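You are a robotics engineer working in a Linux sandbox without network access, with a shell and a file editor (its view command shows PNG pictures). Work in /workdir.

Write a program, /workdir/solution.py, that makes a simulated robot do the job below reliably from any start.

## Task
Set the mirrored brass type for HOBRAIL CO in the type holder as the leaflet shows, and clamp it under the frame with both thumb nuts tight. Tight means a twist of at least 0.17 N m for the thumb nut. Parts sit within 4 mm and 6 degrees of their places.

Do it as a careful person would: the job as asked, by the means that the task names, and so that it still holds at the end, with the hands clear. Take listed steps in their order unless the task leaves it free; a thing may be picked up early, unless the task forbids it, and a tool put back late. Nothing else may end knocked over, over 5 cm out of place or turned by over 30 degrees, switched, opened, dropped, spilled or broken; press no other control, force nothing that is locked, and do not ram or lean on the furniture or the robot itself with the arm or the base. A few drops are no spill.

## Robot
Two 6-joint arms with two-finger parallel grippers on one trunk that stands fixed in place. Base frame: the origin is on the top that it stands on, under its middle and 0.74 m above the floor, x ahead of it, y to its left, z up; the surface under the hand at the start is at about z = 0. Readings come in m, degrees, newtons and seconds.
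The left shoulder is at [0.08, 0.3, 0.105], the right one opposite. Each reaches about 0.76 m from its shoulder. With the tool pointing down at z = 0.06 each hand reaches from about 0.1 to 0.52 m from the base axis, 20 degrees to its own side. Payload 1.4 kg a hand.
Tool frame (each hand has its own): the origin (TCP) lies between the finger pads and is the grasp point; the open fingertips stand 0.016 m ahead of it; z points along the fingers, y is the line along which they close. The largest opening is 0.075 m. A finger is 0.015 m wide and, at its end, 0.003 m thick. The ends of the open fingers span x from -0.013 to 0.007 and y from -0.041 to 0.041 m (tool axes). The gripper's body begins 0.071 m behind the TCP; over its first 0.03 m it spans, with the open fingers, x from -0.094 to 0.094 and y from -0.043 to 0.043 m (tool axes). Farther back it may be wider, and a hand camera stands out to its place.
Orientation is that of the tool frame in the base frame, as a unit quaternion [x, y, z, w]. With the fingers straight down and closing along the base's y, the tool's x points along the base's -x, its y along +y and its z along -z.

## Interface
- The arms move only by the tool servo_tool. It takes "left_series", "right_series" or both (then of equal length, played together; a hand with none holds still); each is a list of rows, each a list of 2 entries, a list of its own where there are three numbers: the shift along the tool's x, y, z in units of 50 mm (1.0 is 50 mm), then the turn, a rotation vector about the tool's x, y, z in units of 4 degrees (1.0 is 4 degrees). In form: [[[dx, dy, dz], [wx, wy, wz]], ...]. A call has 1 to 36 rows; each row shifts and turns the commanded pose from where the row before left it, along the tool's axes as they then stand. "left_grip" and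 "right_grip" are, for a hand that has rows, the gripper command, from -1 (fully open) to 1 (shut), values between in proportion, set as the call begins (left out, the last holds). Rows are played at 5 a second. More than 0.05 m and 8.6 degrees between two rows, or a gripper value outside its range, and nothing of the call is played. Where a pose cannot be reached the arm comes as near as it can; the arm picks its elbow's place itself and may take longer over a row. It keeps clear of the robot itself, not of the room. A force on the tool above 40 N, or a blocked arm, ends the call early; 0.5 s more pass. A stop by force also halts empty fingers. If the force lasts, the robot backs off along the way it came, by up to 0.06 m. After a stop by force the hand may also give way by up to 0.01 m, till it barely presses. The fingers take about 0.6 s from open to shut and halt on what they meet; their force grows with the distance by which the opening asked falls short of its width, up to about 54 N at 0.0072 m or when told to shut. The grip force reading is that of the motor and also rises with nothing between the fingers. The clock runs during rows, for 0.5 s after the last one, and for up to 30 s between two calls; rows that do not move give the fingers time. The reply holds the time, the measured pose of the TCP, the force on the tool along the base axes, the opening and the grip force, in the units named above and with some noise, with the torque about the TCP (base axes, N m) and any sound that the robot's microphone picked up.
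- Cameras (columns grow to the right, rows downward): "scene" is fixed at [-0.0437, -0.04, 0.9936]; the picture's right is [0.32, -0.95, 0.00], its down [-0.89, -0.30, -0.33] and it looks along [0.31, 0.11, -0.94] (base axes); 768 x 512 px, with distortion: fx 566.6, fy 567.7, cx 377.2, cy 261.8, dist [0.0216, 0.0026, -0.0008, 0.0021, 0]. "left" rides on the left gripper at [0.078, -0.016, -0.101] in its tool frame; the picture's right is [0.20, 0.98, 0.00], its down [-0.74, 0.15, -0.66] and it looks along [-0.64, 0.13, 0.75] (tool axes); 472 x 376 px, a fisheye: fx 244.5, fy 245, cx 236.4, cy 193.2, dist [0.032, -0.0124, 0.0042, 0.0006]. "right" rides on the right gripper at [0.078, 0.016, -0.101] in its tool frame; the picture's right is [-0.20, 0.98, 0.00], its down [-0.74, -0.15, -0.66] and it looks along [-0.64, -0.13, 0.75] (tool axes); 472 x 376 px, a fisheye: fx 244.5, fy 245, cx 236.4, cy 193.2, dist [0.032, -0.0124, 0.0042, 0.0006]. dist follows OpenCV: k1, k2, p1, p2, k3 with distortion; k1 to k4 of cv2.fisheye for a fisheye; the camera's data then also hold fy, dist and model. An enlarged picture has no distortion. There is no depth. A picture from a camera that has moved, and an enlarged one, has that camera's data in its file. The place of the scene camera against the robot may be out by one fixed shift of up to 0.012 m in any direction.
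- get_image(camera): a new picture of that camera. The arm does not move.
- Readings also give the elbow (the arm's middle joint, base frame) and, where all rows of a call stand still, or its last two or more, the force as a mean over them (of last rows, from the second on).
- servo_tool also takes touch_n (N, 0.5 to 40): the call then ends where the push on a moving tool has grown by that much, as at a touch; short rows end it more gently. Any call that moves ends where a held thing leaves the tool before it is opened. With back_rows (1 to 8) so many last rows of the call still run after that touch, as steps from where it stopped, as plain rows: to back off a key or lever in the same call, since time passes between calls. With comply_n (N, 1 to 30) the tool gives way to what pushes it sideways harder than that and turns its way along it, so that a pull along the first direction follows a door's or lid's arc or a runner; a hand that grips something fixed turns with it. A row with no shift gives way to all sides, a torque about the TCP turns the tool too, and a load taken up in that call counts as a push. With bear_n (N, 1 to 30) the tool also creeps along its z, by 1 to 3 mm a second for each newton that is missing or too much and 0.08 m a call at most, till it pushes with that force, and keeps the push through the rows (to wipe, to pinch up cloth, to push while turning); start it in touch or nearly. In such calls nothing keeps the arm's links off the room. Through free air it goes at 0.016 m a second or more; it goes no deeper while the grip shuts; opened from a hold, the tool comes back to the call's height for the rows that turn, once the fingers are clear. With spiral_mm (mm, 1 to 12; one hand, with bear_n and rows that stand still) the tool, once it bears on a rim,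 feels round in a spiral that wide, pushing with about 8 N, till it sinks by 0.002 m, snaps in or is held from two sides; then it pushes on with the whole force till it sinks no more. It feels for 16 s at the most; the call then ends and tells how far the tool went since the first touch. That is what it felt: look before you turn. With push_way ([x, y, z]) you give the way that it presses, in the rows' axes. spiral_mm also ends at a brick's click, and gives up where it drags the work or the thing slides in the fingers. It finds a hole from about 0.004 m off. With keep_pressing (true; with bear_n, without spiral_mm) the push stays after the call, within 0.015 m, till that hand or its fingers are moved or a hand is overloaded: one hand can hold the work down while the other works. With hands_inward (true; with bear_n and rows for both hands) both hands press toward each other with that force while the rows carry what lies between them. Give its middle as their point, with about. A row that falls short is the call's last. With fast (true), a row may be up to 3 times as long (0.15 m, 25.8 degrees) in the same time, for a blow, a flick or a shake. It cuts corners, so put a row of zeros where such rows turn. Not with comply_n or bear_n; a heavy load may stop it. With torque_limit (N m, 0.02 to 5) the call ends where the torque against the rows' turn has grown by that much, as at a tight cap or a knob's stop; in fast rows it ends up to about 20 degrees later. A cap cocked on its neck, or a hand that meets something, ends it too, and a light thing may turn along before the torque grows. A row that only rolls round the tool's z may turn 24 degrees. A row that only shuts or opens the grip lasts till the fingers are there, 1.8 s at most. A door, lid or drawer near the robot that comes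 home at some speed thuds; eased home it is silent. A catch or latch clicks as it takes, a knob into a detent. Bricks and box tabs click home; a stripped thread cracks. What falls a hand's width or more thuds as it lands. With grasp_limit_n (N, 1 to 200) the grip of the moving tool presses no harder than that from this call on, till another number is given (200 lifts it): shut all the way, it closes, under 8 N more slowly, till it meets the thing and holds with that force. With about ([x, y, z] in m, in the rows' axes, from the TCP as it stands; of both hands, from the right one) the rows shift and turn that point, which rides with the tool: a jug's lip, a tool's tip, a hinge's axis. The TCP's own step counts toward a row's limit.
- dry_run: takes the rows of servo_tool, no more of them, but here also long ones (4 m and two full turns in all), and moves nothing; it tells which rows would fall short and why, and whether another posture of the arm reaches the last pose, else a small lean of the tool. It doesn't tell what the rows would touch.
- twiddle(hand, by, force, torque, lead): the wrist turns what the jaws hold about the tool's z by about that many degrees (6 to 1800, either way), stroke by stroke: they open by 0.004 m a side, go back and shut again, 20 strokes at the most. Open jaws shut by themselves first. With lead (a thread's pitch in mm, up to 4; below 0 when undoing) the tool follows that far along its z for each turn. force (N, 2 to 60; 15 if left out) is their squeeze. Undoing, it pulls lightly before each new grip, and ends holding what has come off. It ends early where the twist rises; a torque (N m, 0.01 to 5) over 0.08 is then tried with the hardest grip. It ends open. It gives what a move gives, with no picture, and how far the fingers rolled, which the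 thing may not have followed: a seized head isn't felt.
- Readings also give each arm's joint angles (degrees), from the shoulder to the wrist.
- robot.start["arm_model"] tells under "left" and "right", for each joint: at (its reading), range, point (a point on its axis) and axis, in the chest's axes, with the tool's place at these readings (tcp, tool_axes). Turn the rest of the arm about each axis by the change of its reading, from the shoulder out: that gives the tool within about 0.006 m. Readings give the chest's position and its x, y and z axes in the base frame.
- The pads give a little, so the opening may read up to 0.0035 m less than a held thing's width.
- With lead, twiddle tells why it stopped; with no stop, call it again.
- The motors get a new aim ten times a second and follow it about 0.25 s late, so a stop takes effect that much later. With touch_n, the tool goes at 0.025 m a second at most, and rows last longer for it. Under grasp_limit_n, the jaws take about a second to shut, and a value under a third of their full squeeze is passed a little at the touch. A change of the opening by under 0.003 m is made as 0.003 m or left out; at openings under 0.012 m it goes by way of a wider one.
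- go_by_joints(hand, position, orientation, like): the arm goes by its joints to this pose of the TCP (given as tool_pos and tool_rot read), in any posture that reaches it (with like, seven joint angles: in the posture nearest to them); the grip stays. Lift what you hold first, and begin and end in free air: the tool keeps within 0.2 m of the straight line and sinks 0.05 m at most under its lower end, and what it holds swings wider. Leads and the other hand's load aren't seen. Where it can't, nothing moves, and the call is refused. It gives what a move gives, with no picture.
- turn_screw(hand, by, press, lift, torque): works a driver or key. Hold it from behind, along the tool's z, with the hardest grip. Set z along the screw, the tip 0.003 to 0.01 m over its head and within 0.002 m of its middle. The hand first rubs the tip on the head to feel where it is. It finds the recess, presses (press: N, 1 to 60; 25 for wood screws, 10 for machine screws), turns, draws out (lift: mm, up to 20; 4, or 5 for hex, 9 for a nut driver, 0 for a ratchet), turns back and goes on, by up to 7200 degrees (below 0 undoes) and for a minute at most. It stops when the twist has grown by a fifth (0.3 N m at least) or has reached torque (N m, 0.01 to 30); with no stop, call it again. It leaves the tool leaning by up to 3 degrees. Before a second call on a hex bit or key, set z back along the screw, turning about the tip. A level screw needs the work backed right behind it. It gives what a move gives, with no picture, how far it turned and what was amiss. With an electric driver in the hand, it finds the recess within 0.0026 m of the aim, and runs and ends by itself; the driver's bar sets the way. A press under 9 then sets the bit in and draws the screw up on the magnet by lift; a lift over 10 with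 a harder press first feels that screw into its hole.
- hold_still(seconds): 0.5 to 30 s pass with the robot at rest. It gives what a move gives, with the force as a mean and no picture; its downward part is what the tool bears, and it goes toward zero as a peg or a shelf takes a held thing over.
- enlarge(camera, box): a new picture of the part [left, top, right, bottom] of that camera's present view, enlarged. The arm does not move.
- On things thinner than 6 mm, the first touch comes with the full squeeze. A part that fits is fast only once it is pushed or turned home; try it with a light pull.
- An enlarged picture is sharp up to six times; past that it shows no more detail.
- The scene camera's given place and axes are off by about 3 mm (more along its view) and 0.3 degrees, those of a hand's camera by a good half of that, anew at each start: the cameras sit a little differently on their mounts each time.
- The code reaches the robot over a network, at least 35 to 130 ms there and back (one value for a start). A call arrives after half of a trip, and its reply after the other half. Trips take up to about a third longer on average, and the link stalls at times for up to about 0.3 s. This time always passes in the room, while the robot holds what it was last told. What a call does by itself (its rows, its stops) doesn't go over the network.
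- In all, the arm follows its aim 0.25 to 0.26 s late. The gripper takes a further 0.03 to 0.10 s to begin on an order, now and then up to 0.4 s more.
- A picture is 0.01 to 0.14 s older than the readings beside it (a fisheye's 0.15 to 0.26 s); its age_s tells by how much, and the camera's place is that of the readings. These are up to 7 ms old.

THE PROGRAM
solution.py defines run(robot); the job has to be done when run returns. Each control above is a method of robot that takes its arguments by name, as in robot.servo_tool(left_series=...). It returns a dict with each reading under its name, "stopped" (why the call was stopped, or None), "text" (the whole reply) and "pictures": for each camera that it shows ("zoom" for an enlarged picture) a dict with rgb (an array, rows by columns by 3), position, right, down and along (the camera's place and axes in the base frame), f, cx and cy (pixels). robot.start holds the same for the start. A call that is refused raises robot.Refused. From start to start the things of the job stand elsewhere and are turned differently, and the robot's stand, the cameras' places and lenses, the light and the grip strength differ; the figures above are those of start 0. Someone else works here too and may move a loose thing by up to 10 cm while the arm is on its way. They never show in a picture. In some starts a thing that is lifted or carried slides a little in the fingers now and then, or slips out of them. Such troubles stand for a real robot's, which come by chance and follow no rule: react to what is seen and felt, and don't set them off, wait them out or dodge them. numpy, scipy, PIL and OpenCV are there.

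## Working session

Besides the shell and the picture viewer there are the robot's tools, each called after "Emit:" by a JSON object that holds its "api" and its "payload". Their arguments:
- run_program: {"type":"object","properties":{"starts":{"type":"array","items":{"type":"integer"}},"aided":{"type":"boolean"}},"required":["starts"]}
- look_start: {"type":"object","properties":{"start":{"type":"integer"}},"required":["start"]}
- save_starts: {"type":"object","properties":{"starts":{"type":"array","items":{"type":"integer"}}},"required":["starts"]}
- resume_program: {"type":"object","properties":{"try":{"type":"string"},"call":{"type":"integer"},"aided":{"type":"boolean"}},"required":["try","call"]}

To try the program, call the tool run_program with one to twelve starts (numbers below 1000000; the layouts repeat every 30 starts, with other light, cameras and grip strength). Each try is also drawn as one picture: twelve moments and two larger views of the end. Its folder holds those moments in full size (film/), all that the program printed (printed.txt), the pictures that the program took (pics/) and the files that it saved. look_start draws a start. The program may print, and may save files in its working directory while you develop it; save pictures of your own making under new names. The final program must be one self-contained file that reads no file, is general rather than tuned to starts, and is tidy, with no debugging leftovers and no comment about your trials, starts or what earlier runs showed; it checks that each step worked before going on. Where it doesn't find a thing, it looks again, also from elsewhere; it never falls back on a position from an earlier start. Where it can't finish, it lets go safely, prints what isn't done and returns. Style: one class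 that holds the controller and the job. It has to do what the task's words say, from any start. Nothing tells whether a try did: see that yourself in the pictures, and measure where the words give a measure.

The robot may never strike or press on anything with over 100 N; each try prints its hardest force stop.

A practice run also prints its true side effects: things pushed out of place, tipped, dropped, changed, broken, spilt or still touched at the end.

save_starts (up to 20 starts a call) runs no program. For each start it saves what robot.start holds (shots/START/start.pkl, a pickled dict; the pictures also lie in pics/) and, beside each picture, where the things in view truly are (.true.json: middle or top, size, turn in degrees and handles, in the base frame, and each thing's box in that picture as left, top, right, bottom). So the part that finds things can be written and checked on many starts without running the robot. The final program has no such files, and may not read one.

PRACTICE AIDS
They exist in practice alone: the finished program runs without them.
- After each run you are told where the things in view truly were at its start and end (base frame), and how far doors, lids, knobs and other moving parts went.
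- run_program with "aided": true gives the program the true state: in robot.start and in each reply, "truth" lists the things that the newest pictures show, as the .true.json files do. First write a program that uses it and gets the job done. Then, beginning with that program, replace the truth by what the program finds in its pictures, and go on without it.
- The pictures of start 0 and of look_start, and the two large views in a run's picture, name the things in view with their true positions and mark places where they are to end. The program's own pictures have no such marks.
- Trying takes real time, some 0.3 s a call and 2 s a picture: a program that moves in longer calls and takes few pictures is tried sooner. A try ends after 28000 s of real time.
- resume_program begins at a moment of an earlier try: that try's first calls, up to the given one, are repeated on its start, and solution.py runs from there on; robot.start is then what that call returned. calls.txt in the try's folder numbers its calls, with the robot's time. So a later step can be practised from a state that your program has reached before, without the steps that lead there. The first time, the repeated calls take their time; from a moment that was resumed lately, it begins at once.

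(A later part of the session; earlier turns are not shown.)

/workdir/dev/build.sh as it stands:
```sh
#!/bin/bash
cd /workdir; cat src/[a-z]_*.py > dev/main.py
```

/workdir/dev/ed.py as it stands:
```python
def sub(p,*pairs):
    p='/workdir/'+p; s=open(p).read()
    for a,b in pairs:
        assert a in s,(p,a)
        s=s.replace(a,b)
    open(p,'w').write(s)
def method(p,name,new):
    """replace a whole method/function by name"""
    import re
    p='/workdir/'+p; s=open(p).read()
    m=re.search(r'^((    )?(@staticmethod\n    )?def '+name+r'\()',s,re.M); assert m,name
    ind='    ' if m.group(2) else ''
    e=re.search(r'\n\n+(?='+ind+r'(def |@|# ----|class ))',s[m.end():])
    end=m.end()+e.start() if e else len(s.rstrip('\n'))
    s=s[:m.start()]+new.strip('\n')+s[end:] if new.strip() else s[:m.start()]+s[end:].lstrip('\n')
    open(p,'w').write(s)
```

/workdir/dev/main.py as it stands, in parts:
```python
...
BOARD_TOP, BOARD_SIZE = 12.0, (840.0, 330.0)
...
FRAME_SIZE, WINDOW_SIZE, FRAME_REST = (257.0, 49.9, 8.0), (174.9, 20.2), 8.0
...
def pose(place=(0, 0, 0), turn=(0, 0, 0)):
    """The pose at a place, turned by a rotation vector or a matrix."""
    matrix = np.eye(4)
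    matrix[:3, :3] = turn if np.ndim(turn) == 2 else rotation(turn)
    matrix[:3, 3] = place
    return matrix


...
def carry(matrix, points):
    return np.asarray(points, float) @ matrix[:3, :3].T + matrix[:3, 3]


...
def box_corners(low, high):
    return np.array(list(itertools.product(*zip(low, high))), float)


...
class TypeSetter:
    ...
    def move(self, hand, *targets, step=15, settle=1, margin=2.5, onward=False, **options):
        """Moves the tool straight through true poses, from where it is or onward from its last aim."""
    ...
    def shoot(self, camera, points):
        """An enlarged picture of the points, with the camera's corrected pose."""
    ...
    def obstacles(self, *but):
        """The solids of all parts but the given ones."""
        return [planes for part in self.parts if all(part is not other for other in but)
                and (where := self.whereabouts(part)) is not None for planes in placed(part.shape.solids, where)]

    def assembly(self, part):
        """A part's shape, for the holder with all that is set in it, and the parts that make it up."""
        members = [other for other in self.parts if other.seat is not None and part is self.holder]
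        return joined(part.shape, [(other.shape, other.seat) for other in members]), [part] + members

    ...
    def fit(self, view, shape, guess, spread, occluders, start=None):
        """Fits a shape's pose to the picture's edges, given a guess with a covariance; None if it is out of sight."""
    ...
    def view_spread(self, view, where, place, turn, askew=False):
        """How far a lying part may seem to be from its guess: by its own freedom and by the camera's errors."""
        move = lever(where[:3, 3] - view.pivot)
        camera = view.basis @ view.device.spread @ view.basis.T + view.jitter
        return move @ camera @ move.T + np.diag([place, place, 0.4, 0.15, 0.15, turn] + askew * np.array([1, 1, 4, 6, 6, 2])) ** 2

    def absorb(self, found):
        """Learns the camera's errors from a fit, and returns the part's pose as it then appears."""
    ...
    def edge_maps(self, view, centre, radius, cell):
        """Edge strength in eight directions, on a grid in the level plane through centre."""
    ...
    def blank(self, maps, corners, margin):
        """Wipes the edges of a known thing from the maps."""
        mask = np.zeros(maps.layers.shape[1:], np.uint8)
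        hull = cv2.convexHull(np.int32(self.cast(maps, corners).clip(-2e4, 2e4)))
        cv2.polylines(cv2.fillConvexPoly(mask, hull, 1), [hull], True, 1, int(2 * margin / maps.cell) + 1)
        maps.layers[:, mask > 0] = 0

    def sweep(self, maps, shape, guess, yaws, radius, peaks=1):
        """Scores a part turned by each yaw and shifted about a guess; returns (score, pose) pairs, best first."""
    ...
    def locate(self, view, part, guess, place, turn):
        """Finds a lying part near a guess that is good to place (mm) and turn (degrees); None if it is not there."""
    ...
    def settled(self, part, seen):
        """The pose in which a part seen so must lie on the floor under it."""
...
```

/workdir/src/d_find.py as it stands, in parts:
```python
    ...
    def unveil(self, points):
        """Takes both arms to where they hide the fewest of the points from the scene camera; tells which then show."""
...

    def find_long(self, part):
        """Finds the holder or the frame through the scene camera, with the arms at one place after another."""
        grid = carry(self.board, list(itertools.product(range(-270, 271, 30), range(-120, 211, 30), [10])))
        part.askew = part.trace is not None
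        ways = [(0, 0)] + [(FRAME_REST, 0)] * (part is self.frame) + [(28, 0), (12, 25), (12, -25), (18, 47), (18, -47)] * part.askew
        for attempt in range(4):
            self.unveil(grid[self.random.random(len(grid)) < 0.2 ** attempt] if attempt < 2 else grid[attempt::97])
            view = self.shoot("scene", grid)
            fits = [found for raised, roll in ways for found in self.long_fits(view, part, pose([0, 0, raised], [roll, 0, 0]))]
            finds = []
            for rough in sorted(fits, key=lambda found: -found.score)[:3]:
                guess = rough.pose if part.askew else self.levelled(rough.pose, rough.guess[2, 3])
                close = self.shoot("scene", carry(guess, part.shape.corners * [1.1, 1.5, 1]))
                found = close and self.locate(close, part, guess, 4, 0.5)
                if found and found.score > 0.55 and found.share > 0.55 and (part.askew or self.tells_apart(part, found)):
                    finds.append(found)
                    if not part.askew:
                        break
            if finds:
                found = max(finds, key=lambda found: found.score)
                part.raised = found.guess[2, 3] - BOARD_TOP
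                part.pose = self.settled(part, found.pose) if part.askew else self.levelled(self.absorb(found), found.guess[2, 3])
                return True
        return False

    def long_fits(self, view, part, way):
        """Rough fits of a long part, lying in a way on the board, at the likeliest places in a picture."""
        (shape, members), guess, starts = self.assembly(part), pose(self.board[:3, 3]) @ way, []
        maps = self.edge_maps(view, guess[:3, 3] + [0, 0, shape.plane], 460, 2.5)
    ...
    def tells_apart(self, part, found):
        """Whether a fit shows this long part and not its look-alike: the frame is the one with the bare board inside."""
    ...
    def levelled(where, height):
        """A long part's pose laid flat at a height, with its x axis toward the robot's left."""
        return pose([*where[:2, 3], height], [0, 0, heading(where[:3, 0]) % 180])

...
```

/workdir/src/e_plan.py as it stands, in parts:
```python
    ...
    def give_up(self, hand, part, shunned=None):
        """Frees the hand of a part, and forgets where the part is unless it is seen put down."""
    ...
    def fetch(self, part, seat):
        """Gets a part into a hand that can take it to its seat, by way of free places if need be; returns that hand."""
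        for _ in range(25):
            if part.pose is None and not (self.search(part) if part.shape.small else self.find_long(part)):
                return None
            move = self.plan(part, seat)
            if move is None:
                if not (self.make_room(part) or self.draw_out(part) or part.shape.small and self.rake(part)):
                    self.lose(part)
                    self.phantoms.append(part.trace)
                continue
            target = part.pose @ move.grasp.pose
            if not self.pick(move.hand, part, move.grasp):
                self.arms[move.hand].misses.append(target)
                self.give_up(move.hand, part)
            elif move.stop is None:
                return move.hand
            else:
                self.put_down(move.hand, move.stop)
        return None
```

```bash
cd /workdir && cat > dev/ev.sh <<'E'
#!/bin/bash
grep -E "${2:-DROP|inspect|spot|PLAN|GIVEUP|RAKE|SET|SEARCH|LINE|RECOVER|STOP|REACH|LONG|FRAME|load|locate scene}" $1/dbg.txt | sed -E 's/array\(//g; s/ +/ /g; s/\.([], ])/\1/g' | cut -c1-${W:-140}
E
chmod +x dev/ev.sh; dev/ev.sh runs/046_start10 "PLAN|GIVEUP|RAKE|STOP|LONG|FRAME|load|locate" | tail -n +10; echo 1.0 > dev/frac.txt
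```

```text
[576 t=840] 249 locate scene frame sc 0.93 sh 1.00 st 0.2 [ 0.3 0.2 -0.9 0 -0.3 0 ] err [-10.67 7.48] yaw 1.0 tz 0.033 tilt 46
[577 t=840] 250 locate scene frame sc 0.67 sh 0.55 st 2.0 [ 2.3 -0.5 1.8 -3 -10.8 -1 ] err [-48.73 7 ] yaw 1.5 tz 0.033 tilt 46
[577 t=840] LONG frame True [263 81 31]
[577 t=840] PLAN frame [263 81 31] None 0.0s
[582 t=860] 251 locate right frame sc 0.91 sh 0.70 st 0.4 [-2.2 0.8 0.3 0.1 0.3 -0.1] err [-12.85 8.31] yaw 0.9 tz 0.033 tilt 46
[584 t=862] 252 locate right frame sc 0.89 sh 0.78 st 0.5 [ 1.5 -0.4 0.8 -0.1 0.3 -0.2] err [-11.31 7.89] yaw 0.7 tz 0.033 tilt 46
[586 t=863] 253 locate right frame sc 0.91 sh 0.67 st 0.1 [ 0.3 0.3 -0.2 -0 -0.1 -0 ] err [-11.1 8.17] yaw 0.7 tz 0.033 tilt 46
[589 t=867] GIVEUP right frame w 13.9
[591 t=870] load True w 13.9 F 51.5 in tool [ 0.86 -13.15 26.73] 
[596 t=877] 256 locate right frame sc 0.95 sh 0.52 st 2.4 [ 4.7 -3.1 -0.8 -0.4 0 3.5] err [-6.92 7.14] yaw -0.2 tz 0.024 tilt 0
[596 t=877] RAKE drawn out True
[596 t=877] PLAN frame [363 107 20] ('left', 1, [ 0, 0, -1]), None) 0.1s
[602 t=896] 257 locate left frame sc 0.77 sh 0.60 st 1.7 [-0.5 -0.6 -0.5 -0.7 -0.2 0.3] err [-7.42 7.22] yaw 0.1 tz 0.024 tilt 0
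[604 t=898] 258 locate left frame sc 0.77 sh 0.56 st 2.6 [ 0.3 0.4 0.2 -1.1 -0.2 0.1] err [-7.12 7.72] yaw 0.2 tz 0.024 tilt 0
[606 t=900] 259 locate left frame sc 0.72 sh 0.48 st 1.7 [ 0.3 -0.1 -0.4 -0.7 -0.2 0.2] err [-6.84 7.66] yaw 0.4 tz 0.024 tilt 0
[608 t=901] 260 locate left frame sc 0.74 sh 0.50 st 1.8 [-0.1 0 -0.3 -0.7 -0.2 -0 ] err [-6.96 7.71] yaw 0.3 tz 0.024 tilt 0
[610 t=903] 261 locate left frame sc 0.72 sh 0.47 st 1.6 [ 0.3 -0.5 -0.1 -0.7 -0.2 -0.1] err [-6.72 7.28] yaw 0.2 tz 0.024 tilt 0
[614 t=907] load True w 49.6 F 51.1 in tool [-11.1 0.17 15.62] [-0.26 -1.39 0.73]
[616 t=910] load True w 49.6 F 51.2 in tool [-11.39 0.03 16.04] [-0.31 -1.04 0.66]
[631 t=924] FRAME True
```

Emit:
{"api": "resume_program", "payload": {"try": "039_start10", "call": 550, "aided": true}}

```text
start 10: the program ran to its end; ended at 1939 s after 751 calls; force stops 0; side effects: none; picture: runs/047_start10/film.png
truly, at the start (base frame, m): type holder middle [0.239, 0.081, 0.03], turned -110.0 degrees; letter h block middle [0.319, -0.278, 0.024], turned 91.0 degrees; letter o block middle [0.267, 0.438, 0.024], turned -85.0 degrees; letter b block middle [0.413, -0.238, 0.024], turned 0.0 degrees; letter r block middle [0.345, 0.475, 0.024], turned 29.0 degrees; letter a block middle [0.219, 0.312, 0.024], turned -144.0 degrees; letter i block middle [0.466, -0.113, 0.024], turned 12.0 degrees; letter l block middle [0.352, -0.062, 0.024], turned -167.0 degrees; spacer block middle [0.172, 0.339, 0.024], turned -35.0 degrees; letter c block middle [0.181, -0.183, 0.024], turned 113.0 degrees; letter o block middle [0.331, 0.277, 0.024], turned -113.0 degrees; clamp frame middle [0.365, 0.1, 0.024], turned -90.0 degrees; thumb nut middle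 [0.45, 0.147, 0.02], turned -71.0 degrees; thumb nut middle [0.446, 0.215, 0.02], turned -72.0 degrees; type board middle [0.33, 0.1, 0.01], turned -90.0 degrees; blue t-shirt middle [0.282, -0.519, 0.032], its own corners (two of the hem, then the upper outer ends) [[0.361, -0.515, 0.001], [0.289, -0.523, 0.001], [0.233, -0.421, 0.001], [0.337, -0.596, 0.001]], the middle of its top edge [0.198, -0.497, 0.005], 20% lying open
truly, at the end (base frame, m): type holder middle [0.239, 0.08, 0.03], turned -110.0 degrees; letter h block middle [0.213, 0.006, 0.036], turned 70.0 degrees; letter o block middle [0.265, 0.151, 0.036], turned 71.0 degrees; letter b block middle [0.226, 0.042, 0.036], turned -110.0 degrees; letter r block middle [0.231, 0.057, 0.036], turned -110.0 degrees; letter a block middle [0.238, 0.075, 0.036], turned -110.0 degrees; letter i block middle [0.243, 0.091, 0.036], turned 70.0 degrees; letter l block middle [0.248, 0.103, 0.036], turned -110.0 degrees; spacer block middle [0.252, 0.116, 0.036], turned 70.0 degrees; letter c block middle [0.258, 0.132, 0.036], turned -110.0 degrees; letter o block middle [0.22, 0.025, 0.036], turned 70.0 degrees; clamp frame middle [0.279, 0.065, 0.031], turned -107.0 degrees; thumb nut middle [0.313, 0.397, 0.02], turned -41.0 degrees; thumb nut middle [0.327, 0.247, 0.02], turned -72.0 degrees; blue t-shirt middle [0.282, -0.519, 0.032], its own corners (two of the hem, then the upper outer ends) [[0.361, -0.515, 0.001], [0.289, -0.523, 0.001], [0.233, -0.421, 0.001], [0.337, -0.596, 0.001]], the middle of its top edge [0.198, -0.497, 0.005], 20% lying open
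dropped 1.0 [([0.233, 0.081, 0.048], -107.0, 24)]
False 978
```

```bash
cd /workdir && W=150 dev/ev.sh runs/047_start10 "PLAN|GIVEUP|RAKE|STOP|LONG|FRAME|load|locate|RECOV" | tail -n +10 | head -48
```

```text
[577 t=842] 249 locate scene frame sc 0.92 sh 1.00 st 1.4 [-5.2 -3.1 3.4 -0.7 0.6 -0.4] err [252.31 53.61] yaw 17.3 tz 0.048 tilt 24
[578 t=842] 250 locate scene frame sc 0.87 sh 0.97 st 1.8 [ 0.2 -1.5 2.8 -3.2 -9.7 -0.1] err [-6.76 6.58] yaw 0.7 tz 0.048 tilt 24
[579 t=842] 251 locate scene frame sc 0.89 sh 0.54 st 1.6 [ 1.5 3.2 -5.4 1.6 4.3 0.3] err [-1.32 15.79] yaw 1.0 tz 0.048 tilt 24
[579 t=842] LONG frame True [485 135 36]
[579 t=842] PLAN frame [485 135 36] None 0.0s
[582 t=854] 252 locate left nut sc 0.73 sh 1.00 st 0.8 [-1.4 1 0.4 0.1 0.3 -0.3] err [-11.69 8.45] yaw 71.4 tz 0.02 tilt 0
[584 t=856] 253 locate left nut sc 0.81 sh 1.00 st 0.7 [-0.2 -0.9 0.3 -0.1 0.3 0 ] err [-11.81 7.5 ] yaw 71.5 tz 0.02 tilt 0
[586 t=857] 254 locate left nut sc 0.85 sh 1.00 st 0.6 [ 0.2 -0.3 -0.1 -0 0.2 0 ] err [-11.56 7.28] yaw 71.5 tz 0.02 tilt 0
[590 t=862] load True w 22.6 F 29.0 in tool [ 3.46 -0.17 23.57] [-0.21 15.04 0.03]
[590 t=862] GIVEUP left nut w 22.6
[592 t=867] load True w 22.6 F 28.5 in tool [ 3.6 0.28 23.18] [-0.22 15.08 0.03]
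[600 t=878] 259 locate left nut sc 0.77 sh 1.00 st 0.8 [-1.8 1.4 0.5 0 0.3 0.5] err [-11.86 8.34] yaw 72.1 tz 0.02 tilt 0
[602 t=880] 260 locate left nut sc 0.80 sh 1.00 st 0.9 [-0 1.2 0.5 -0.1 0.3 0.2] err [-11.81 9.51] yaw 72.3 tz 0.02 tilt 0
[604 t=882] 261 locate left nut sc 0.85 sh 1.00 st 0.6 [ 0.1 -0.4 -0 -0.1 0.2 0.1] err [-11.67 9.13] yaw 72.4 tz 0.02 tilt 0
[606 t=883] 262 locate left nut sc 0.87 sh 1.00 st 0.6 [-0.2 -0 0.1 0 0.3 -0.1] err [-11.79 9.1 ] yaw 72.3 tz 0.02 tilt 0
[608 t=884] 263 locate left nut sc 0.87 sh 1.00 st 0.5 [-0 0 0.3 0 0.2 0.1] err [-11.77 9.13] yaw 72.4 tz 0.02 tilt 0
[612 t=889] load True w 22.6 F 29.3 in tool [ 3.6 -0.07 23.79] [-0.21 15.31 0.03]
[612 t=889] GIVEUP left nut w 22.6
[614 t=891] load True w 22.6 F 29.1 in tool [ 3.72 -0.04 23.93] [-0.39 15.4 0.05]
[619 t=898] PLAN frame [485 135 36] None 0.0s
[622 t=905] 268 locate left frame sc 0.67 sh 0.47 st 3.5 [10.2 -0.4 -2.3 -5.4 16.9 -1.3] err [262.49 53.25] yaw 17.0 tz 0.048 tilt 24
[624 t=907] 269 locate left frame sc 0.61 sh 0.45 st 4.1 [14.1 0.8 3.4 1.3 -4.1 1.6] err [276.5 54.03] yaw 18.2 tz 0.048 tilt 24
[626 t=908] 270 locate left frame sc 0.60 sh 0.49 st 0.6 [ 1.1 0.1 1.6 0.6 1.8 -0.1] err [277.29 54.14] yaw 18.3 tz 0.048 tilt 24
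[628 t=910] 271 locate left frame sc 0.57 sh 0.46 st 1.0 [ 0.5 -1.3 0.6 5.5 1.5 -0.9] err [277.75 52.82] yaw 17.4 tz 0.048 tilt 24
[630 t=911] 272 locate left frame sc 0.57 sh 0.44 st 0.4 [ 0.1 -1.5 -0.1 0.3 0 -0.1] err [277.87 51.32] yaw 17.3 tz 0.048 tilt 24
[632 t=912] 273 locate left frame sc 0.63 sh 0.41 st 2.9 [ 2.1 0.5 11.6 -5.9 5.7 0.6] err [280.01 51.85] yaw 18.0 tz 0.048 tilt 24
[634 t=914] 274 locate left frame sc 0.63 sh 0.41 st 1.0 [ 0.5 0.3 4 -3 0.8 0.7] err [280.46 52.15] yaw 18.8 tz 0.048 tilt 24
[636 t=915] 275 locate left frame sc 0.62 sh 0.38 st 1.0 [ 2.2 0.3 3.3 0.8 0.6 -0.2] err [282.66 52.41] yaw 18.7 tz 0.048 tilt 24
[638 t=918] GIVEUP left frame w 0.0
[640 t=921] RAKE drawn out True
[644 t=928] 276 locate scene frame sc 0.95 sh 1.00 st 1.2 [-3.9 -4.2 1.4 -0.7 0.7 -0.5] err [262.48 -20.27] yaw 15.5 tz 0.048 tilt 24
[645 t=928] 277 locate scene frame sc 0.90 sh 0.58 st 1.3 [ 1.2 2.4 -4.7 1.4 2.9 0.4] err [-1.43 15.6 ] yaw 1.0 tz 0.048 tilt 24
[646 t=928] 278 locate scene frame sc 0.91 sh 1.00 st 2.2 [-6.1 7 5.5 -1.2 -0.5 -0.9] err [259.84 -72.56] yaw 16.6 tz 0.048 tilt 24
[646 t=928] LONG frame True [495 61 33]
[646 t=928] PLAN frame [495 61 33] None 0.0s
[650 t=943] 279 locate left frame sc 0.60 sh 0.49 st 2.8 [ 6.6 0 2.2 0.3 14.9 0.2] err [269.06 -20.24] yaw 16.3 tz 0.048 tilt 24
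[652 t=945] 280 locate left frame sc 0.85 sh 0.42 st 2.5 [-0.5 0 1.2 1.8 15 0.8] err [268.45 -20.22] yaw 17.4 tz 0.048 tilt 24
[654 t=946] 281 locate left frame sc 0.74 sh 0.61 st 2.9 [ 9.7 -0 2.5 0 -5.9 -0.4] err [278.13 -20.25] yaw 16.9 tz 0.048 tilt 24
[656 t=947] 282 locate left frame sc 0.84 sh 0.65 st 0.1 [-0 0 0.4 -0.2 -0.1 -0.1] err [277.86 -20.22] yaw 16.9 tz 0.048 tilt 24
[659 t=949] 283 locate left frame sc 0.85 sh 0.62 st 0.7 [-2.3 0 -0.7 0.9 -0.3 -0.1] err [275.57 -20.2 ] yaw 16.8 tz 0.048 tilt 24
[661 t=951] 284 locate left frame sc 0.90 sh 0.51 st 1.5 [-4.8 0 -2.8 -0.1 2.1 -0 ] err [270.83 -20.16] yaw 16.8 tz 0.048 tilt 24
[663 t=952] 285 locate left frame sc 0.85 sh 0.60 st 0.7 [ 1.7 -0 -1.5 -0.6 -2.1 -0.2] err [272.61 -20.2 ] yaw 16.6 tz 0.048 tilt 24
[665 t=953] 286 locate left frame sc 0.85 sh 0.52 st 0.4 [-0.1 0 1.2 -1.6 1 -0.1] err [272.46 -20.18] yaw 16.6 tz 0.048 tilt 24
[667 t=954] 287 locate left frame sc 0.91 sh 0.50 st 2.1 [-2.2 -0.5 5.7 9.6 0.6 1.7] err [270.25 -20.67] yaw 18.3 tz 0.048 tilt 24
[669 t=956] GIVEUP left frame w 0.0
[671 t=959] RAKE drawn out True
[678 t=972] 288 locate scene frame sc 0.91 sh 0.59 st 1.7 [ 0.9 -0.5 0.7 -3.2 -9.8 -0.2] err [-5.36 8.75] yaw 0.7 tz 0.048 tilt 24
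[679 t=972] 289 locate scene frame sc 0.89 sh 0.60 st 1.4 [ 1.3 2.5 -4.9 1.5 3.1 0.4] err [-1.33 15.59] yaw 1.1 tz 0.048 tilt 24
```

```bash
cd /workdir && W=130 dev/ev.sh runs/047_start10 "PLAN|GIVEUP|RAKE|STOP|LONG|FRAME|load|locate (left|right)|RECOV" | awk '{c=substr($1,2)+0; if (c>678) print}' | head -50
```

```text
[680 t=972] LONG frame True [499 120 31]
[680 t=972] PLAN frame [499 120 31] None 0.0s
[683 t=986] 291 locate left frame sc 0.76 sh 0.28 st 5.6 [ 21 1.7 -3.8 5.5 -23.5 1.3] err [286.99 41.13] yaw 18.9 tz 0.048 tilt 24
[685 t=988] 292 locate left frame sc 0.43 sh 0.54 st 2.9 [ -3.6 4.4 -11.2 -3 -2.8 -0.7] err [283.01 45.66] yaw 18.3 tz 0.048 tilt 
[685 t=988] GIVEUP left frame w 26.4
[687 t=991] RAKE drawn out True
[693 t=1000] LONG frame True [497 40 34]
[693 t=1000] PLAN frame [497 40 34] None 0.0s
[697 t=1016] 296 locate left frame sc 0.83 sh 0.52 st 2.7 [ 3.9 0 -0.9 -0 16.3 -0.2] err [268.16 -41.23] yaw 17.1 tz 0.048 tilt 24
[699 t=1018] 297 locate left frame sc 0.41 sh 0.43 st 3.4 [ 6.5 0.1 8.9 -1.2 -13.5 0.3] err [274.61 -41.12] yaw 17.2 tz 0.048 tilt
[699 t=1018] GIVEUP left frame w 27.3
[701 t=1021] RAKE drawn out True
[707 t=1030] LONG frame True [498 111 32]
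[707 t=1030] PLAN frame [498 111 32] None 0.0s
[711 t=1045] 301 locate left frame sc 0.67 sh 0.45 st 2.1 [ 5.7 -0.2 0.2 -2.8 10.6 -1.9] err [270.99 29.37] yaw 14.3 tz 0.048 tilt
[713 t=1047] 302 locate left frame sc 0.65 sh 0.51 st 1.3 [ 2.3 0.5 0.8 -1.1 6.7 -0.1] err [273.25 29.89] yaw 14.9 tz 0.048 tilt 2
[715 t=1048] 303 locate left frame sc 0.82 sh 0.53 st 2.6 [8.4 0 3.4 0.9 4.7 0.6] err [281.59 29.92] yaw 16.1 tz 0.048 tilt 24
[717 t=1050] 304 locate left frame sc 0.74 sh 0.45 st 1.9 [0.8 0 4.5 6.1 7.9 0.7] err [282.19 29.97] yaw 17.2 tz 0.048 tilt 24
[720 t=1052] 305 locate left frame sc 0.85 sh 0.53 st 1.0 [-2.9 -0 1.8 2.3 -1.7 0.1] err [279.23 29.94] yaw 17.3 tz 0.048 tilt 24
[722 t=1053] 306 locate left frame sc 0.86 sh 0.48 st 1.1 [-1 -0.2 2.4 5.5 -1.1 0.8] err [278.25 29.74] yaw 18.2 tz 0.048 tilt 24
[724 t=1054] 307 locate left frame sc 0.84 sh 0.44 st 0.8 [-2 0.1 -1.9 0.7 -2.5 0.1] err [276.31 29.86] yaw 18.6 tz 0.048 tilt 24
[726 t=1055] 308 locate left frame sc 0.84 sh 0.45 st 0.5 [ 0.2 -0 0.5 2.8 -0 0.6] err [276.59 29.81] yaw 19.3 tz 0.048 tilt 24
[728 t=1056] 309 locate left frame sc 0.83 sh 0.42 st 0.3 [-0.9 -0.1 0.5 -0.4 -1.3 -0.1] err [275.71 29.71] yaw 19.4 tz 0.048 tilt
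[730 t=1059] GIVEUP left frame w 0.0
[732 t=1061] RAKE drawn out True
[739 t=1071] LONG frame True [505 35 25]
[739 t=1071] PLAN frame [505 35 25] None 0.0s
[739 t=1071] RAKE drawn out False
[744 t=1078] LONG frame True [499 129 30]
[744 t=1078] PLAN frame [499 129 30] None 0.0s
[748 t=1094] 316 locate left frame sc 0.87 sh 0.50 st 1.9 [-1.4 -0.1 1.1 1.4 11.7 0.6] err [265.04 48.41] yaw 18.3 tz 0.048 tilt 2
[750 t=1095] 317 locate left frame sc 0.49 sh 0.46 st 2.8 [ 8.8 0.1 4.8 -1.1 4 -0.1] err [273.83 48.46] yaw 18.0 tz 0.048 tilt 24
[752 t=1097] 318 locate left frame sc 0.89 sh 0.46 st 1.0 [ 0.5 -0 0.9 -1 6.2 -0.4] err [274.24 48.47] yaw 17.5 tz 0.048 tilt 24
[754 t=1098] 319 locate left frame sc 0.88 sh 0.48 st 1.0 [-2 -0 -0.3 -2.3 4 -0.6] err [272.19 48.47] yaw 16.9 tz 0.048 tilt 24
[757 t=1100] 320 locate left frame sc 0.78 sh 0.42 st 1.8 [ 6 0 3 1.5 -1.8 0.3] err [278.18 48.48] yaw 17.2 tz 0.048 tilt 24
[759 t=1101] 321 locate left frame sc 0.89 sh 0.52 st 0.9 [-0.5 -0.1 2.7 3.9 0 0.8] err [277.57 48.39] yaw 18.0 tz 0.048 tilt 24
[761 t=1102] 322 locate left frame sc 0.83 sh 0.52 st 0.4 [ 0.1 0.1 -1.7 -0 1.1 -0.3] err [277.69 48.45] yaw 17.6 tz 0.048 tilt 24
[763 t=1103] 323 locate left frame sc 0.84 sh 0.52 st 0.4 [-0 0 0.1 2.1 0 0.4] err [277.69 48.45] yaw 18.0 tz 0.048 tilt 24
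[765 t=1104] 324 locate left frame sc 0.84 sh 0.46 st 0.5 [ 0.4 0 -0.6 -2.8 -0.6 -0.5] err [278.12 48.47] yaw 17.6 tz 0.048 tilt 2
[767 t=1107] GIVEUP left frame w 0.0
[769 t=1110] RAKE drawn out True
[775 t=1118] LONG frame True [500 130 30]
[775 t=1118] PLAN frame [500 130 30] None 0.0s
[778 t=1131] 328 locate left frame sc 0.69 sh 0.56 st 3.2 [ 5 -0 0.6 -1.5 18.8 -0.4] err [271.69 49.25] yaw 16.6 tz 0.048 tilt 24
[780 t=1133] 329 locate left frame sc 0.82 sh 0.40 st 2.5 [ 3.5 0 0.1 -0.8 14.1 -0.4] err [275.1 49.27] yaw 17.2 tz 0.048 tilt 24
[782 t=1134] 330 locate left frame sc 0.60 sh 0.28 st 4.1 [13.4 0.2 -1.4 -2.8 9.2 0.4] err [288.45 49.47] yaw 18.4 tz 0.048 tilt 2
[784 t=1136] 331 locate left frame sc 0.75 sh 0.40 st 3.9 [12.2 -0.4 -1.1 -8.7 4 -3.2] err [300.49 49.04] yaw 16.0 tz 0.048 tilt 2
[787 t=1139] 332 locate left frame sc 0.83 sh 0.26 st 1.3 [4.5 0 0.4 1.2 1.4 0.6] err [304.8 49.14] yaw 16.9 tz 0.048 tilt 24
[789 t=1140] 333 locate left frame sc 0.82 sh 0.26 st 0.3 [-0.2 -0.1 -1 1.2 -0 -0.3] err [304.53 49 ] yaw 16.7 tz 0.048 tilt 24
[791 t=1141] 334 locate left frame sc 0.64 sh 0.28 st 0.7 [ 1.9 -0.1 -0.6 2.5 -1.5 -0 ] err [306.47 48.92] yaw 16.3 tz 0.048 tilt 
```

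```bash
cd /workdir && python3 - <<'E'
import sys; sys.path.insert(0,'dev')
from ed import *
method('src/d_find.py','find_long','''
    def find_long(self, part):
        """Finds the holder or the frame through the scene camera, with the arms at one place after another."""
        grid = carry(self.board, list(itertools.product(range(-270, 271, 30), range(-120, 211, 30), [10])))
        guesses = [(pose(self.board[:3, 3] + [0, 0, raised]), 300) for raised in ((0,) if part is self.holder else (FRAME_REST, 0))]
        part.askew = part.trace is not None
        if part.askew:
            guesses += [(pose(part.trace + [0, 0, raised], [roll, 0, 0]), 130)
                        for raised, roll in ((33, 0), (12, 25), (12, -25), (33, 25), (33, -25), (18, 47), (18, -47))]
        for attempt in range(4):
            self.unveil(grid[self.random.random(len(grid)) < 0.2 ** attempt] if attempt < 2 else grid[attempt::97])
            view, finds = self.shoot("scene", grid), []
            fits = [found for guess, radius in guesses for found in self.long_fits(view, part, guess, radius)]
            for rough in sorted(fits, key=lambda found: -found.score - 0.3 * found.share * part.askew)[:3]:
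                guess = rough.pose if part.askew else self.levelled(rough.pose, rough.guess[2, 3])
                close = self.shoot("scene", carry(guess, part.shape.corners * [1.1, 1.5, 1]))
                found = close and self.locate(close, part, guess, 4, 0.5)
                if found and found.score > 0.55 and found.share > 0.55:
                    if part.askew:
                        finds.append(found)
                    elif self.tells_apart(part, found):
                        part.pose, part.raised = self.levelled(self.absorb(found), guess[2, 3]), guess[2, 3] - BOARD_TOP
                        return True
            if finds:
                part.pose = self.settled(part, max(finds, key=lambda found: found.score + 0.3 * found.share).pose)
                return True
        return False
''')
method('src/d_find.py','long_fits','''
    def long_fits(self, view, part, guess, radius):
        """Rough fits of a long part at the likeliest places in a picture, within a radius of a guess."""
        (shape, members), starts = self.assembly(part), []
        maps = self.edge_maps(view, guess[:3, 3] + [0, 0, shape.plane], radius + 160, 2.5)
        self.blank(maps, carry(self.board, box_corners((-600, -600, 0), (600, -BOARD_SIZE[1] / 2, 0))), 0)
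        for _, start in self.sweep(maps, shape, guess, np.arange(0, 180, 1.5), radius, 3):
            if len(starts) < radius // 100 and all(np.linalg.norm(start[:3, 3] - other[:3, 3]) > 35 for other in starts):
                starts.append(start)
        occluders = view.blockers + self.obstacles(*members) * part.askew
        fits = [self.fit(view, shape, start, self.view_spread(view, start, 5, 1.5, part.askew), occluders) for start in starts]
        return [found for found in fits if found is not None]
''')
E
dev/build.sh
```

```text
(no output)
```

Emit:
{"api": "resume_program", "payload": {"try": "039_start10", "call": 550, "aided": true}}

```text
start 10: the program ran to its end; ended at 1048 s after 251 calls; force stops 0; side effects: none; picture: runs/048_start10/film.png
truly, at the start (base frame, m): type holder middle [0.239, 0.081, 0.03], turned -110.0 degrees; letter h block middle [0.319, -0.278, 0.024], turned 91.0 degrees; letter o block middle [0.267, 0.438, 0.024], turned -85.0 degrees; letter b block middle [0.413, -0.238, 0.024], turned 0.0 degrees; letter r block middle [0.345, 0.475, 0.024], turned 29.0 degrees; letter a block middle [0.219, 0.312, 0.024], turned -144.0 degrees; letter i block middle [0.466, -0.113, 0.024], turned 12.0 degrees; letter l block middle [0.352, -0.062, 0.024], turned -167.0 degrees; spacer block middle [0.172, 0.339, 0.024], turned -35.0 degrees; letter c block middle [0.181, -0.183, 0.024], turned 113.0 degrees; letter o block middle [0.331, 0.277, 0.024], turned -113.0 degrees; clamp frame middle [0.365, 0.1, 0.024], turned -90.0 degrees; thumb nut middle [0.45, 0.147, 0.02], turned -71.0 degrees; thumb nut middle [0.446, 0.215, 0.02], turned -72.0 degrees; type board middle [0.33, 0.1, 0.01],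 turned -90.0 degrees; blue t-shirt middle [0.282, -0.519, 0.032], its own corners (two of the hem, then the upper outer ends) [[0.361, -0.515, 0.001], [0.289, -0.523, 0.001], [0.233, -0.421, 0.001], [0.337, -0.596, 0.001]], the middle of its top edge [0.198, -0.497, 0.005], 20% lying open
truly, at the end (base frame, m): type holder middle [0.239, 0.08, 0.03], turned -110.0 degrees; letter h block middle [0.213, 0.007, 0.036], turned 70.0 degrees; letter o block middle [0.265, 0.151, 0.036], turned 71.0 degrees; letter b block middle [0.226, 0.042, 0.036], turned -110.0 degrees; letter r block middle [0.231, 0.057, 0.036], turned -110.0 degrees; letter a block middle [0.237, 0.075, 0.036], turned -110.0 degrees; letter i block middle [0.243, 0.091, 0.036], turned 70.0 degrees; letter l block middle [0.248, 0.103, 0.036], turned -110.0 degrees; spacer block middle [0.252, 0.116, 0.036], turned 70.0 degrees; letter c block middle [0.258, 0.132, 0.036], turned -110.0 degrees; letter o block middle [0.22, 0.025, 0.036], turned 70.0 degrees; clamp frame middle [0.24, 0.08, 0.038], turned -110.0 degrees; thumb nut middle [0.45, 0.147, 0.02], turned -71.0 degrees; thumb nut middle [0.446, 0.215, 0.02], turned -72.0 degrees; blue t-shirt middle [0.282, -0.519, 0.032], its own corners (two of the hem, then the upper outer ends) [[0.361, -0.515, 0.001], [0.289, -0.523, 0.001], [0.233, -0.421, 0.001], [0.337, -0.596, 0.001]], the middle of its top edge [0.198, -0.497, 0.005], 20% lying open
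dropped 1.0 [([0.237, 0.078, 0.053], -109.0, 2)]
True 207
```

```bash
cd /workdir && W=130 dev/ev.sh runs/048_start10 "PLAN|GIVEUP|RAKE|STOP|LONG|FRAME|load|locate|RECOV" | tail -n +10 | head -34
```

```text
[576 t=840] 249 locate scene frame sc 0.89 sh 0.86 st 0.9 [-0.9 -0.4 0.8 1.7 4.8 -0 ] err [-7 8.46] yaw 0.4 tz 0.053 tilt 2
[577 t=840] 250 locate scene frame sc 0.88 sh 0.90 st 0.2 [ 0.4 0.3 -0.8 0.4 0.5 -0.1] err [-7.75 7.57] yaw 0.3 tz 0.053 tilt 2
[577 t=840] LONG frame True [229 86 45]
[577 t=840] PLAN frame [229 86 45] ('left', 1, [ 0, 0, -1]), None) 0.1s
[581 t=854] 251 locate left frame sc 0.80 sh 0.55 st 1.7 [-0 -2.1 6.9 -1.2 3.5 -0.3] err [-7.79 5.46] yaw 0.0 tz 0.053 tilt 2
[583 t=856] 252 locate left frame sc 0.80 sh 0.55 st 0.5 [ 0.5 0.3 -0.7 1.2 2.3 0.1] err [-7.26 5.83] yaw 0.2 tz 0.053 tilt 2
[585 t=858] 253 locate left frame sc 0.77 sh 0.52 st 0.2 [-0 -0.4 0.2 -0.6 -0.8 0.1] err [-7.3 5.46] yaw 0.3 tz 0.053 tilt 2
[587 t=859] 254 locate left frame sc 0.77 sh 0.49 st 0.1 [ 0.1 0.1 0.5 -0.1 -0.1 -0.1] err [-7.18 5.53] yaw 0.2 tz 0.053 tilt 2
[589 t=860] 255 locate left frame sc 0.77 sh 0.50 st 0.3 [-0.6 -0.7 0 0 -0.1 -0.1] err [-7.76 4.79] yaw 0.1 tz 0.053 tilt 2
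[593 t=864] load True w 49.6 F 50.8 in tool [-11.37 0.12 16.95] [-0.63 -0.54 0.1 ]
[595 t=866] load True w 49.6 F 50.8 in tool [-11.58 0.11 17.14] [-0.95 0.1 -0.13]
[606 t=875] load True w 49.6 F 50.9 in tool [-11.49 0.23 17.28] [-1.06 0.35 -0.03]
[613 t=881] load True w 49.6 F 51.0 in tool [-11.48 0.16 18.63] [-0.94 -1.02 -0.1 ]
[622 t=888] load True w 49.6 F 50.9 in tool [-11.27 0.37 18.08] [-0.95 -1.87 -0.12]
[633 t=896] load True w 49.6 F 50.3 in tool [-11.18 0.26 17.53] [-1.25 -3.02 -0.12]
[648 t=908] load True w 49.6 F 50.2 in tool [-11.77 -0.08 18.33] [-0.82 -2.27 -0.21]
[657 t=916] load True w 49.6 F 50.9 in tool [-11.36 0.52 17.35] [-0.89 -2.71 -0.33]
[668 t=925] load True w 49.6 F 50.5 in tool [-11.49 0.06 17.46] [-1.05 -2.77 -0.3 ]
[679 t=934] load True w 49.6 F 50.3 in tool [-11.57 0.18 17.81] [-1.15 -3.04 -0.17]
[690 t=943] load True w 49.6 F 50.7 in tool [-11.3 0.19 17.47] [-1.15 -3.42 -0.23]
[705 t=955] load True w 49.6 F 50.7 in tool [-11.44 0.27 17.19] [-1.12 -3.78 -0.33]
[714 t=962] load True w 49.6 F 50.9 in tool [-11.38 0.47 17.22] [-1.04 -3.46 -0.56]
[723 t=970] load True w 49.6 F 51.2 in tool [-11.61 0.16 17.1 ] [-1.3 -4.14 -0.36]
[723 t=970] GIVEUP left frame w 49.6
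[725 t=972] load True w 49.6 F 50.6 in tool [-11.23 0.09 16.1 ] [-1.38 -5.73 -0.13]
[730 t=979] 345 locate left frame sc 0.78 sh 0.59 st 2.1 [-0.2 1.1 0.8 -0.8 -0.1 0.4] err [-8.81 8.13] yaw 0.8 tz 0.024 tilt 0
[730 t=979] PLAN frame [357 106 20] ('left', 1, [ 0, 0, -1]), None) 0.1s
[733 t=982] 346 locate left frame sc 0.79 sh 0.60 st 1.9 [ 1.1 0.2 -0.3 -0.8 -0.2 0.2] err [-7.74 8.35] yaw 1.0 tz 0.024 tilt 0
[735 t=984] 347 locate left frame sc 0.81 sh 0.58 st 2.0 [ 0 -0.1 -0 -0.9 -0.2 -0 ] err [-7.73 8.28] yaw 1.0 tz 0.024 tilt 0
[737 t=986] 348 locate left frame sc 0.74 sh 0.48 st 2.0 [ 0.3 -0.6 -0.5 -0.8 -0.2 0.1] err [-7.49 7.73] yaw 1.0 tz 0.024 tilt 0
[739 t=987] 349 locate left frame sc 0.74 sh 0.48 st 1.8 [ 0.2 0.3 -0.4 -0.8 -0.1 0 ] err [-7.34 8.1 ] yaw 1.1 tz 0.024 tilt 0
[741 t=988] 350 locate left frame sc 0.75 sh 0.50 st 1.5 [-0.1 0.1 0.2 -0.6 -0.1 -0 ] err [-7.49 8.27] yaw 1.1 tz 0.024 tilt 0
[745 t=992] load True w 49.6 F 50.8 in tool [-9.61 0.04 16.87] [-0.16 -1.14 0.34]
[747 t=995] load True w 49.6 F 51.2 in tool [-9.07 -0.01 17.2 ] [-0.11 1.13 0.22]
```

```bash
cd /workdir && W=150 dev/ev.sh runs/048_start10 " at \[|load|SLID" | awk '{c=substr($1,2)+0; if (c>590 && c<660 || c>744) print}' | cut -d' ' -f1,3- | head -50
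```

```text
[593 load True w 49.6 F 50.8 in tool [-11.37 0.12 16.95] [-0.63 -0.54 0.1 ]
[595 load True w 49.6 F 50.8 in tool [-11.58 0.11 17.14] [-0.95 0.1 -0.13]
[596 at [-0.8 0.5 62.2] [ 0.2 -0.9 0.7] F [0.8, 0.1, -2.4] TRUE [-0.94 -0.34 60 ] tilt 5
[597 at [-0.9 0.5 62.2] [ 0.2 -0.8 0.7] F [0.8, 0.1, -2.4] TRUE [-0.94 -0.34 60 ] tilt 5
[599 at [-1.1 0.8 45.1] [-0.9 0.2 -0.1] F [0.7, 0.5, -1.6] TRUE [ 0 -0 45] tilt 6
[600 at [-1.4 0.7 44.9] [-1 0 -0.1] F [0.7, 0.5, -1.6] TRUE [ 0 -0 45] tilt 6
[602 at [ 0.6 0.4 41.8] [-0.3 0.4 -0.1] F [0.5, 0.0, -1.8] TRUE [ 1.28 -0.6 41 ] tilt 5
[604 at [-0.4 -0.6 38.1] [-0.3 0.3 -0.3] F [-1.0, -0.3, 2.9] TRUE [ 0.34 -0.94 38 ] tilt 5
[606 load True w 49.6 F 50.9 in tool [-11.49 0.23 17.28] [-1.06 0.35 -0.03]
[607 at [-0.8 -1.1 39.7] [ 0.2 -0.2 -0.1] F [-0.2, 1.0, -1.8] TRUE [ 0.34 -0.94 40 ] tilt 5
[609 at [-0 -0 41] [-0 0 -0] F [-0.1, -1.0, -1.2] TRUE [ 0.34 -0.94 42 ] tilt 5
[611 at [ 0.6 0.5 36.6] [ 0.1 -0 0.1] F [-0.2, -0.3, 2.1] TRUE [ 0.94 0.34 37 ] tilt 5
[613 load True w 49.6 F 51.0 in tool [-11.48 0.16 18.63] [-0.94 -1.02 -0.1 ]
[614 at [ 1.1 1.2 40.8] [ 0.5 1.4 -0.1] F [-0.3, 0.0, -2.2] TRUE [ 0.94 0.34 42 ] tilt 4
[616 at [ 0.9 -0.1 41.9] [-0.7 0.2 0.3] F [-0.9, 0.0, -2.5] TRUE [ 1.28 -0.6 44 ] tilt 5
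[618 at [ 0 -0.1 40.7] [ 0.4 -0.5 -0 ] F [0.4, 0.0, -2.4] TRUE [ 0.34 -0.94 42 ] tilt 4
[620 at [-1.6 -1.3 35.8] [-0.2 0.2 -0.1] F [0.7, -0.2, 1.5] TRUE [-1.2 -2.56 38 ] tilt 5
[622 load True w 49.6 F 50.9 in tool [-11.27 0.37 18.08] [-0.95 -1.87 -0.12]
[623 at [ 0.6 0.9 40.1] [ 0.6 -0.1 0.1] F [-0.2, 0.9, -3.2] TRUE [ 0 -0 40] tilt 4
[625 at [-1.4 -1 40.1] [-0.5 0.7 -0 ] F [0.8, -0.1, -2.1] TRUE [-0.6 -1.28 42 ] tilt 5
[627 at [-0.8 -0.3 41.4] [-0.2 0.7 -0 ] F [0.5, 0.0, -2.1] TRUE [-0.6 -1.28 43 ] tilt 5
[629 at [-0.2 -0.6 41.7] [ 0.2 -0.2 -0.2] F [0.6, -0.1, -2.8] TRUE [ 0.34 -0.94 43 ] tilt 5
[631 at [-0.6 -0.9 35.9] [-0.2 -0 -0.1] F [0.6, -0.3, 1.7] TRUE [-0.6 -1.28 37 ] tilt 4
[633 load True w 49.6 F 50.3 in tool [-11.18 0.26 17.53] [-1.25 -3.02 -0.12]
[634 at [ 1.3 0.2 42.5] [0.3 0.1 0.2] F [0.4, 0.5, -2.8] TRUE [ 0.34 -0.94 42 ] tilt 4
[636 at [ 1.3 0.4 41.9] [0.1 0.2 0.3] F [0.7, 0.4, -1.4] TRUE [ 0.34 -0.94 41 ] tilt 4
[638 at [ 0.3 0.9 41.3] [-0.6 0.1 -0.4] F [1.2, 0.4, -1.8] TRUE [ 0 -0 40] tilt 5
[640 at [ 0 1.8 40.7] [-0.4 0.2 -0.3] F [-0.1, 0.2, -2.0] TRUE [-0.34 0.94 40 ] tilt 4
[642 at [ 0.1 1.6 39.5] [ 0.7 -0.1 -0.1] F [-0.9, 1.3, -2.2] TRUE [-1.28 0.6 38 ] tilt 4
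[644 at [ 0.6 0.6 39.7] [-0.1 -0.2 0.2] F [0.0, -0.4, -2.2] TRUE [ 0 -0 39] tilt 4
[646 at [ 0.9 0.9 34.1] [ 0.1 -0 0.3] F [-0.1, 0.2, -2.2] TRUE [ 0 -0 33] tilt 4
[648 load True w 49.6 F 50.2 in tool [-11.77 -0.08 18.33] [-0.82 -2.27 -0.21]
[649 at [-0 1.5 37.8] [ 0.6 -0.4 0 ] F [-0.7, 0.0, -2.7] TRUE [ 0 -0 39] tilt 4
[651 at [-0.3 0.3 42.1] [-0.2 0.1 0 ] F [-0.4, -0.2, -2.9] TRUE [ 0.34 -0.94 44 ] tilt 5
[653 at [ 0 -0.1 41.6] [-0.1 -0.2 0.1] F [0.4, -0.1, -1.9] TRUE [ 0.34 -0.94 43 ] tilt 5
[655 at [ 1.6 0 35.7] [-0.4 0.2 -0.2] F [-0.2, -0.6, 0.0] TRUE [ 2.56 -1.2 38 ] tilt 5
[657 load True w 49.6 F 50.9 in tool [-11.36 0.52 17.35] [-0.89 -2.71 -0.33]
[658 at [ 1.2 -1 41.2] [-0.3 0.5 -0 ] F [0.0, -0.5, -2.8] TRUE [ 1.62 -1.54 42 ] tilt 5
[745 load True w 49.6 F 50.8 in tool [-9.61 0.04 16.87] [-0.16 -1.14 0.34]
[747 load True w 49.6 F 51.2 in tool [-9.07 -0.01 17.2 ] [-0.11 1.13 0.22]
[748 at [-2.7 1.2 63.2] [ 0.1 -1.8 0.2] F [-0.3, -0.5, -2.5] TRUE [-3.5 0.85 63 ] tilt 2
[749 at [-2.6 1.3 63.2] [ 0.2 -1.8 0.1] F [-0.3, -0.5, -2.5] TRUE [-3.5 0.85 63 ] tilt 2
[751 at [ 1.5 -0.4 46.3] [-0.6 -1.2 -0.2] F [-0.1, 0.0, -1.7] TRUE [ 1.62 -1.54 47 ] tilt 1
[753 at [ 0.6 -0.4 46.8] [ 0.2 0.1 -0 ] F [-0.2, -0.4, -2.0] TRUE [ 0.34 -0.94 48 ] tilt 1
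[754 at [ 0.6 -0.4 46.7] [0.2 0 0 ] F [-0.2, -0.4, -2.0] TRUE [ 0.34 -0.94 48 ] tilt 1
[756 at [ 0.8 -0.6 41.7] [-0 0.2 0.1] F [1.0, 0.8, -1.3] TRUE [ 0.34 -0.94 43 ] tilt 1
[758 at [ 0.6 -0.6 41.9] [-0.2 0.2 0 ] F [0.8, 1.8, -1.5] TRUE [ 0.34 -0.94 43 ] tilt 1
[760 at [ 0.5 -0.6 41.5] [-0.3 0.4 0.1] F [0.1, 0.3, -2.0] TRUE [ 0.34 -0.94 42 ] tilt 1
[762 at [-0.1 0.6 40 ] [ 0.3 0.2 -0.3] F [-0.4, 0.5, -2.0] TRUE [-0.94 -0.34 40 ] tilt 1
[764 at [-1.5 0.4 39.2] [0 0.1 0.2] F [0.0, -0.4, -1.8] TRUE [-0.94 -0.34 41 ] tilt 1
```

```bash
cd /workdir && python3 - <<'E'
import sys; sys.path.insert(0,'dev')
from ed import *
sub('src/e_plan.py',
('''            target = part.pose @ move.grasp.pose
''','''            target, askew = part.pose @ move.grasp.pose, part.askew
'''),
('''            elif move.stop is None:
                return move.hand
''','''            elif askew and part is self.frame:
                # Only from its rests does the frame come level into the fingers.
                self.give_up(move.hand, part)
            elif move.stop is None:
                return move.hand
'''))
E
dev/build.sh; echo 0.7 > dev/frac.txt
```

```text
(no output)
```

Emit:
{"api": "resume_program", "payload": {"try": "039_start12", "call": 651, "aided": true}}

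```text
start 12: the program ran to its end; ended at 1147 s after 125 calls; force stops 0; side effects: none; picture: runs/049_start12/film.png
truly, at the start (base frame, m): type holder middle [0.275, 0.09, 0.03], turned -90.0 degrees; letter h block middle [0.194, -0.162, 0.024], turned -19.0 degrees; letter o block middle [0.273, 0.469, 0.024], turned 47.0 degrees; letter b block middle [0.477, -0.189, 0.024], turned -15.0 degrees; letter r block middle [0.431, 0.335, 0.024], turned 157.0 degrees; letter a block middle [0.255, 0.328, 0.024], turned -170.0 degrees; letter i block middle [0.492, 0.068, 0.024], turned 92.0 degrees; letter l block middle [0.438, -0.022, 0.024], turned 166.0 degrees; spacer block middle [0.182, 0.337, 0.024], turned -57.0 degrees; letter c block middle [0.196, -0.217, 0.024], turned -101.0 degrees; letter o block middle [0.477, 0.124, 0.024], turned 23.0 degrees; clamp frame middle [0.38, 0.09, 0.024], turned -90.0 degrees; thumb nut middle [0.464, 0.294, 0.02], turned -176.0 degrees; thumb nut middle [0.423, -0.071, 0.02], turned 84.0 degrees; type board middle [0.345, 0.09, 0.01], turned -90.0 degrees; blue t-shirt middle [0.282, -0.519, 0.032], its own corners (two of the hem, then the upper outer ends) [[0.361, -0.515, 0.001], [0.289, -0.523, 0.001], [0.233, -0.421, 0.001], [0.337, -0.596, 0.001]], the middle of its top edge [0.198, -0.497, 0.005], 20% lying open
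truly, at the end (base frame, m): type holder middle [0.275, 0.089, 0.03], turned -90.0 degrees; letter h block middle [0.276, 0.012, 0.036], turned 90.0 degrees; letter o block middle [0.275, 0.166, 0.036], turned -90.0 degrees; letter b block middle [0.275, 0.049, 0.036], turned -90.0 degrees; letter r block middle [0.275, 0.065, 0.036], turned -90.0 degrees; letter a block middle [0.275, 0.084, 0.036], turned -90.0 degrees; letter i block middle [0.275, 0.101, 0.036], turned 90.0 degrees; letter l block middle [0.275, 0.114, 0.036], turned -90.0 degrees; spacer block middle [0.276, 0.128, 0.036], turned 90.0 degrees; letter c block middle [0.276, 0.145, 0.036], turned -91.0 degrees; letter o block middle [0.276, 0.031, 0.036], turned -90.0 degrees; clamp frame middle [0.276, 0.089, 0.038], turned -90.0 degrees; thumb nut middle [0.464, 0.294, 0.02], turned -176.0 degrees; thumb nut middle [0.423, -0.071, 0.02], turned 84.0 degrees; blue t-shirt middle [0.282, -0.519, 0.032], its own corners (two of the hem, then the upper outer ends) [[0.361, -0.515, 0.001], [0.289, -0.523, 0.001], [0.233, -0.421, 0.001], [0.337, -0.596, 0.001]], the middle of its top edge [0.198, -0.497, 0.005], 20% lying open
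dropped 0.7 [([0.348, 0.087, 0.023], -90.0, 168)]
True 111
```

```bash
cd /workdir && W=130 dev/ev.sh runs/049_start12 "PLAN|GIVEUP|RAKE|STOP|LONG|FRAME|locate scene|RECOV" | head -34
```

```text
[651 t=1005] PLAN frame [390 100 20] ('left', 1, [ 0, 0, -1]), None) 0.1s
[668 t=1025] GIVEUP left frame w 0.0
[674 t=1037] 267 locate scene frame sc 0.85 sh 1.00 st 0.1 [-0.2 -0.4 0.2 0.1 0.1 0.1] err [14.47 12.7 ] yaw 0.3 tz 0.023 tilt 168
[675 t=1037] 268 locate scene frame sc 0.85 sh 1.00 st 0.8 [ 2.4 1.7 -2.4 0.3 -0.2 0.3] err [11.7 10.44] yaw -0.1 tz 0.023 tilt 16
[676 t=1037] 269 locate scene frame sc 0.84 sh 1.00 st 0.9 [ 2.7 2 -2.7 0.4 -0 0.4] err [11.2 10 ] yaw -0.1 tz 0.023 tilt 168
[676 t=1037] LONG frame True [360 97 20]
[676 t=1037] PLAN frame [360 97 20] None 0.0s
[686 t=1058] GIVEUP left frame w 14.3
[693 t=1067] RAKE drawn out True
[693 t=1067] PLAN frame [390 99 20] ('left', 1, [ 0, 0, -1]), None) 0.1s
[774 t=1139] FRAME True
```

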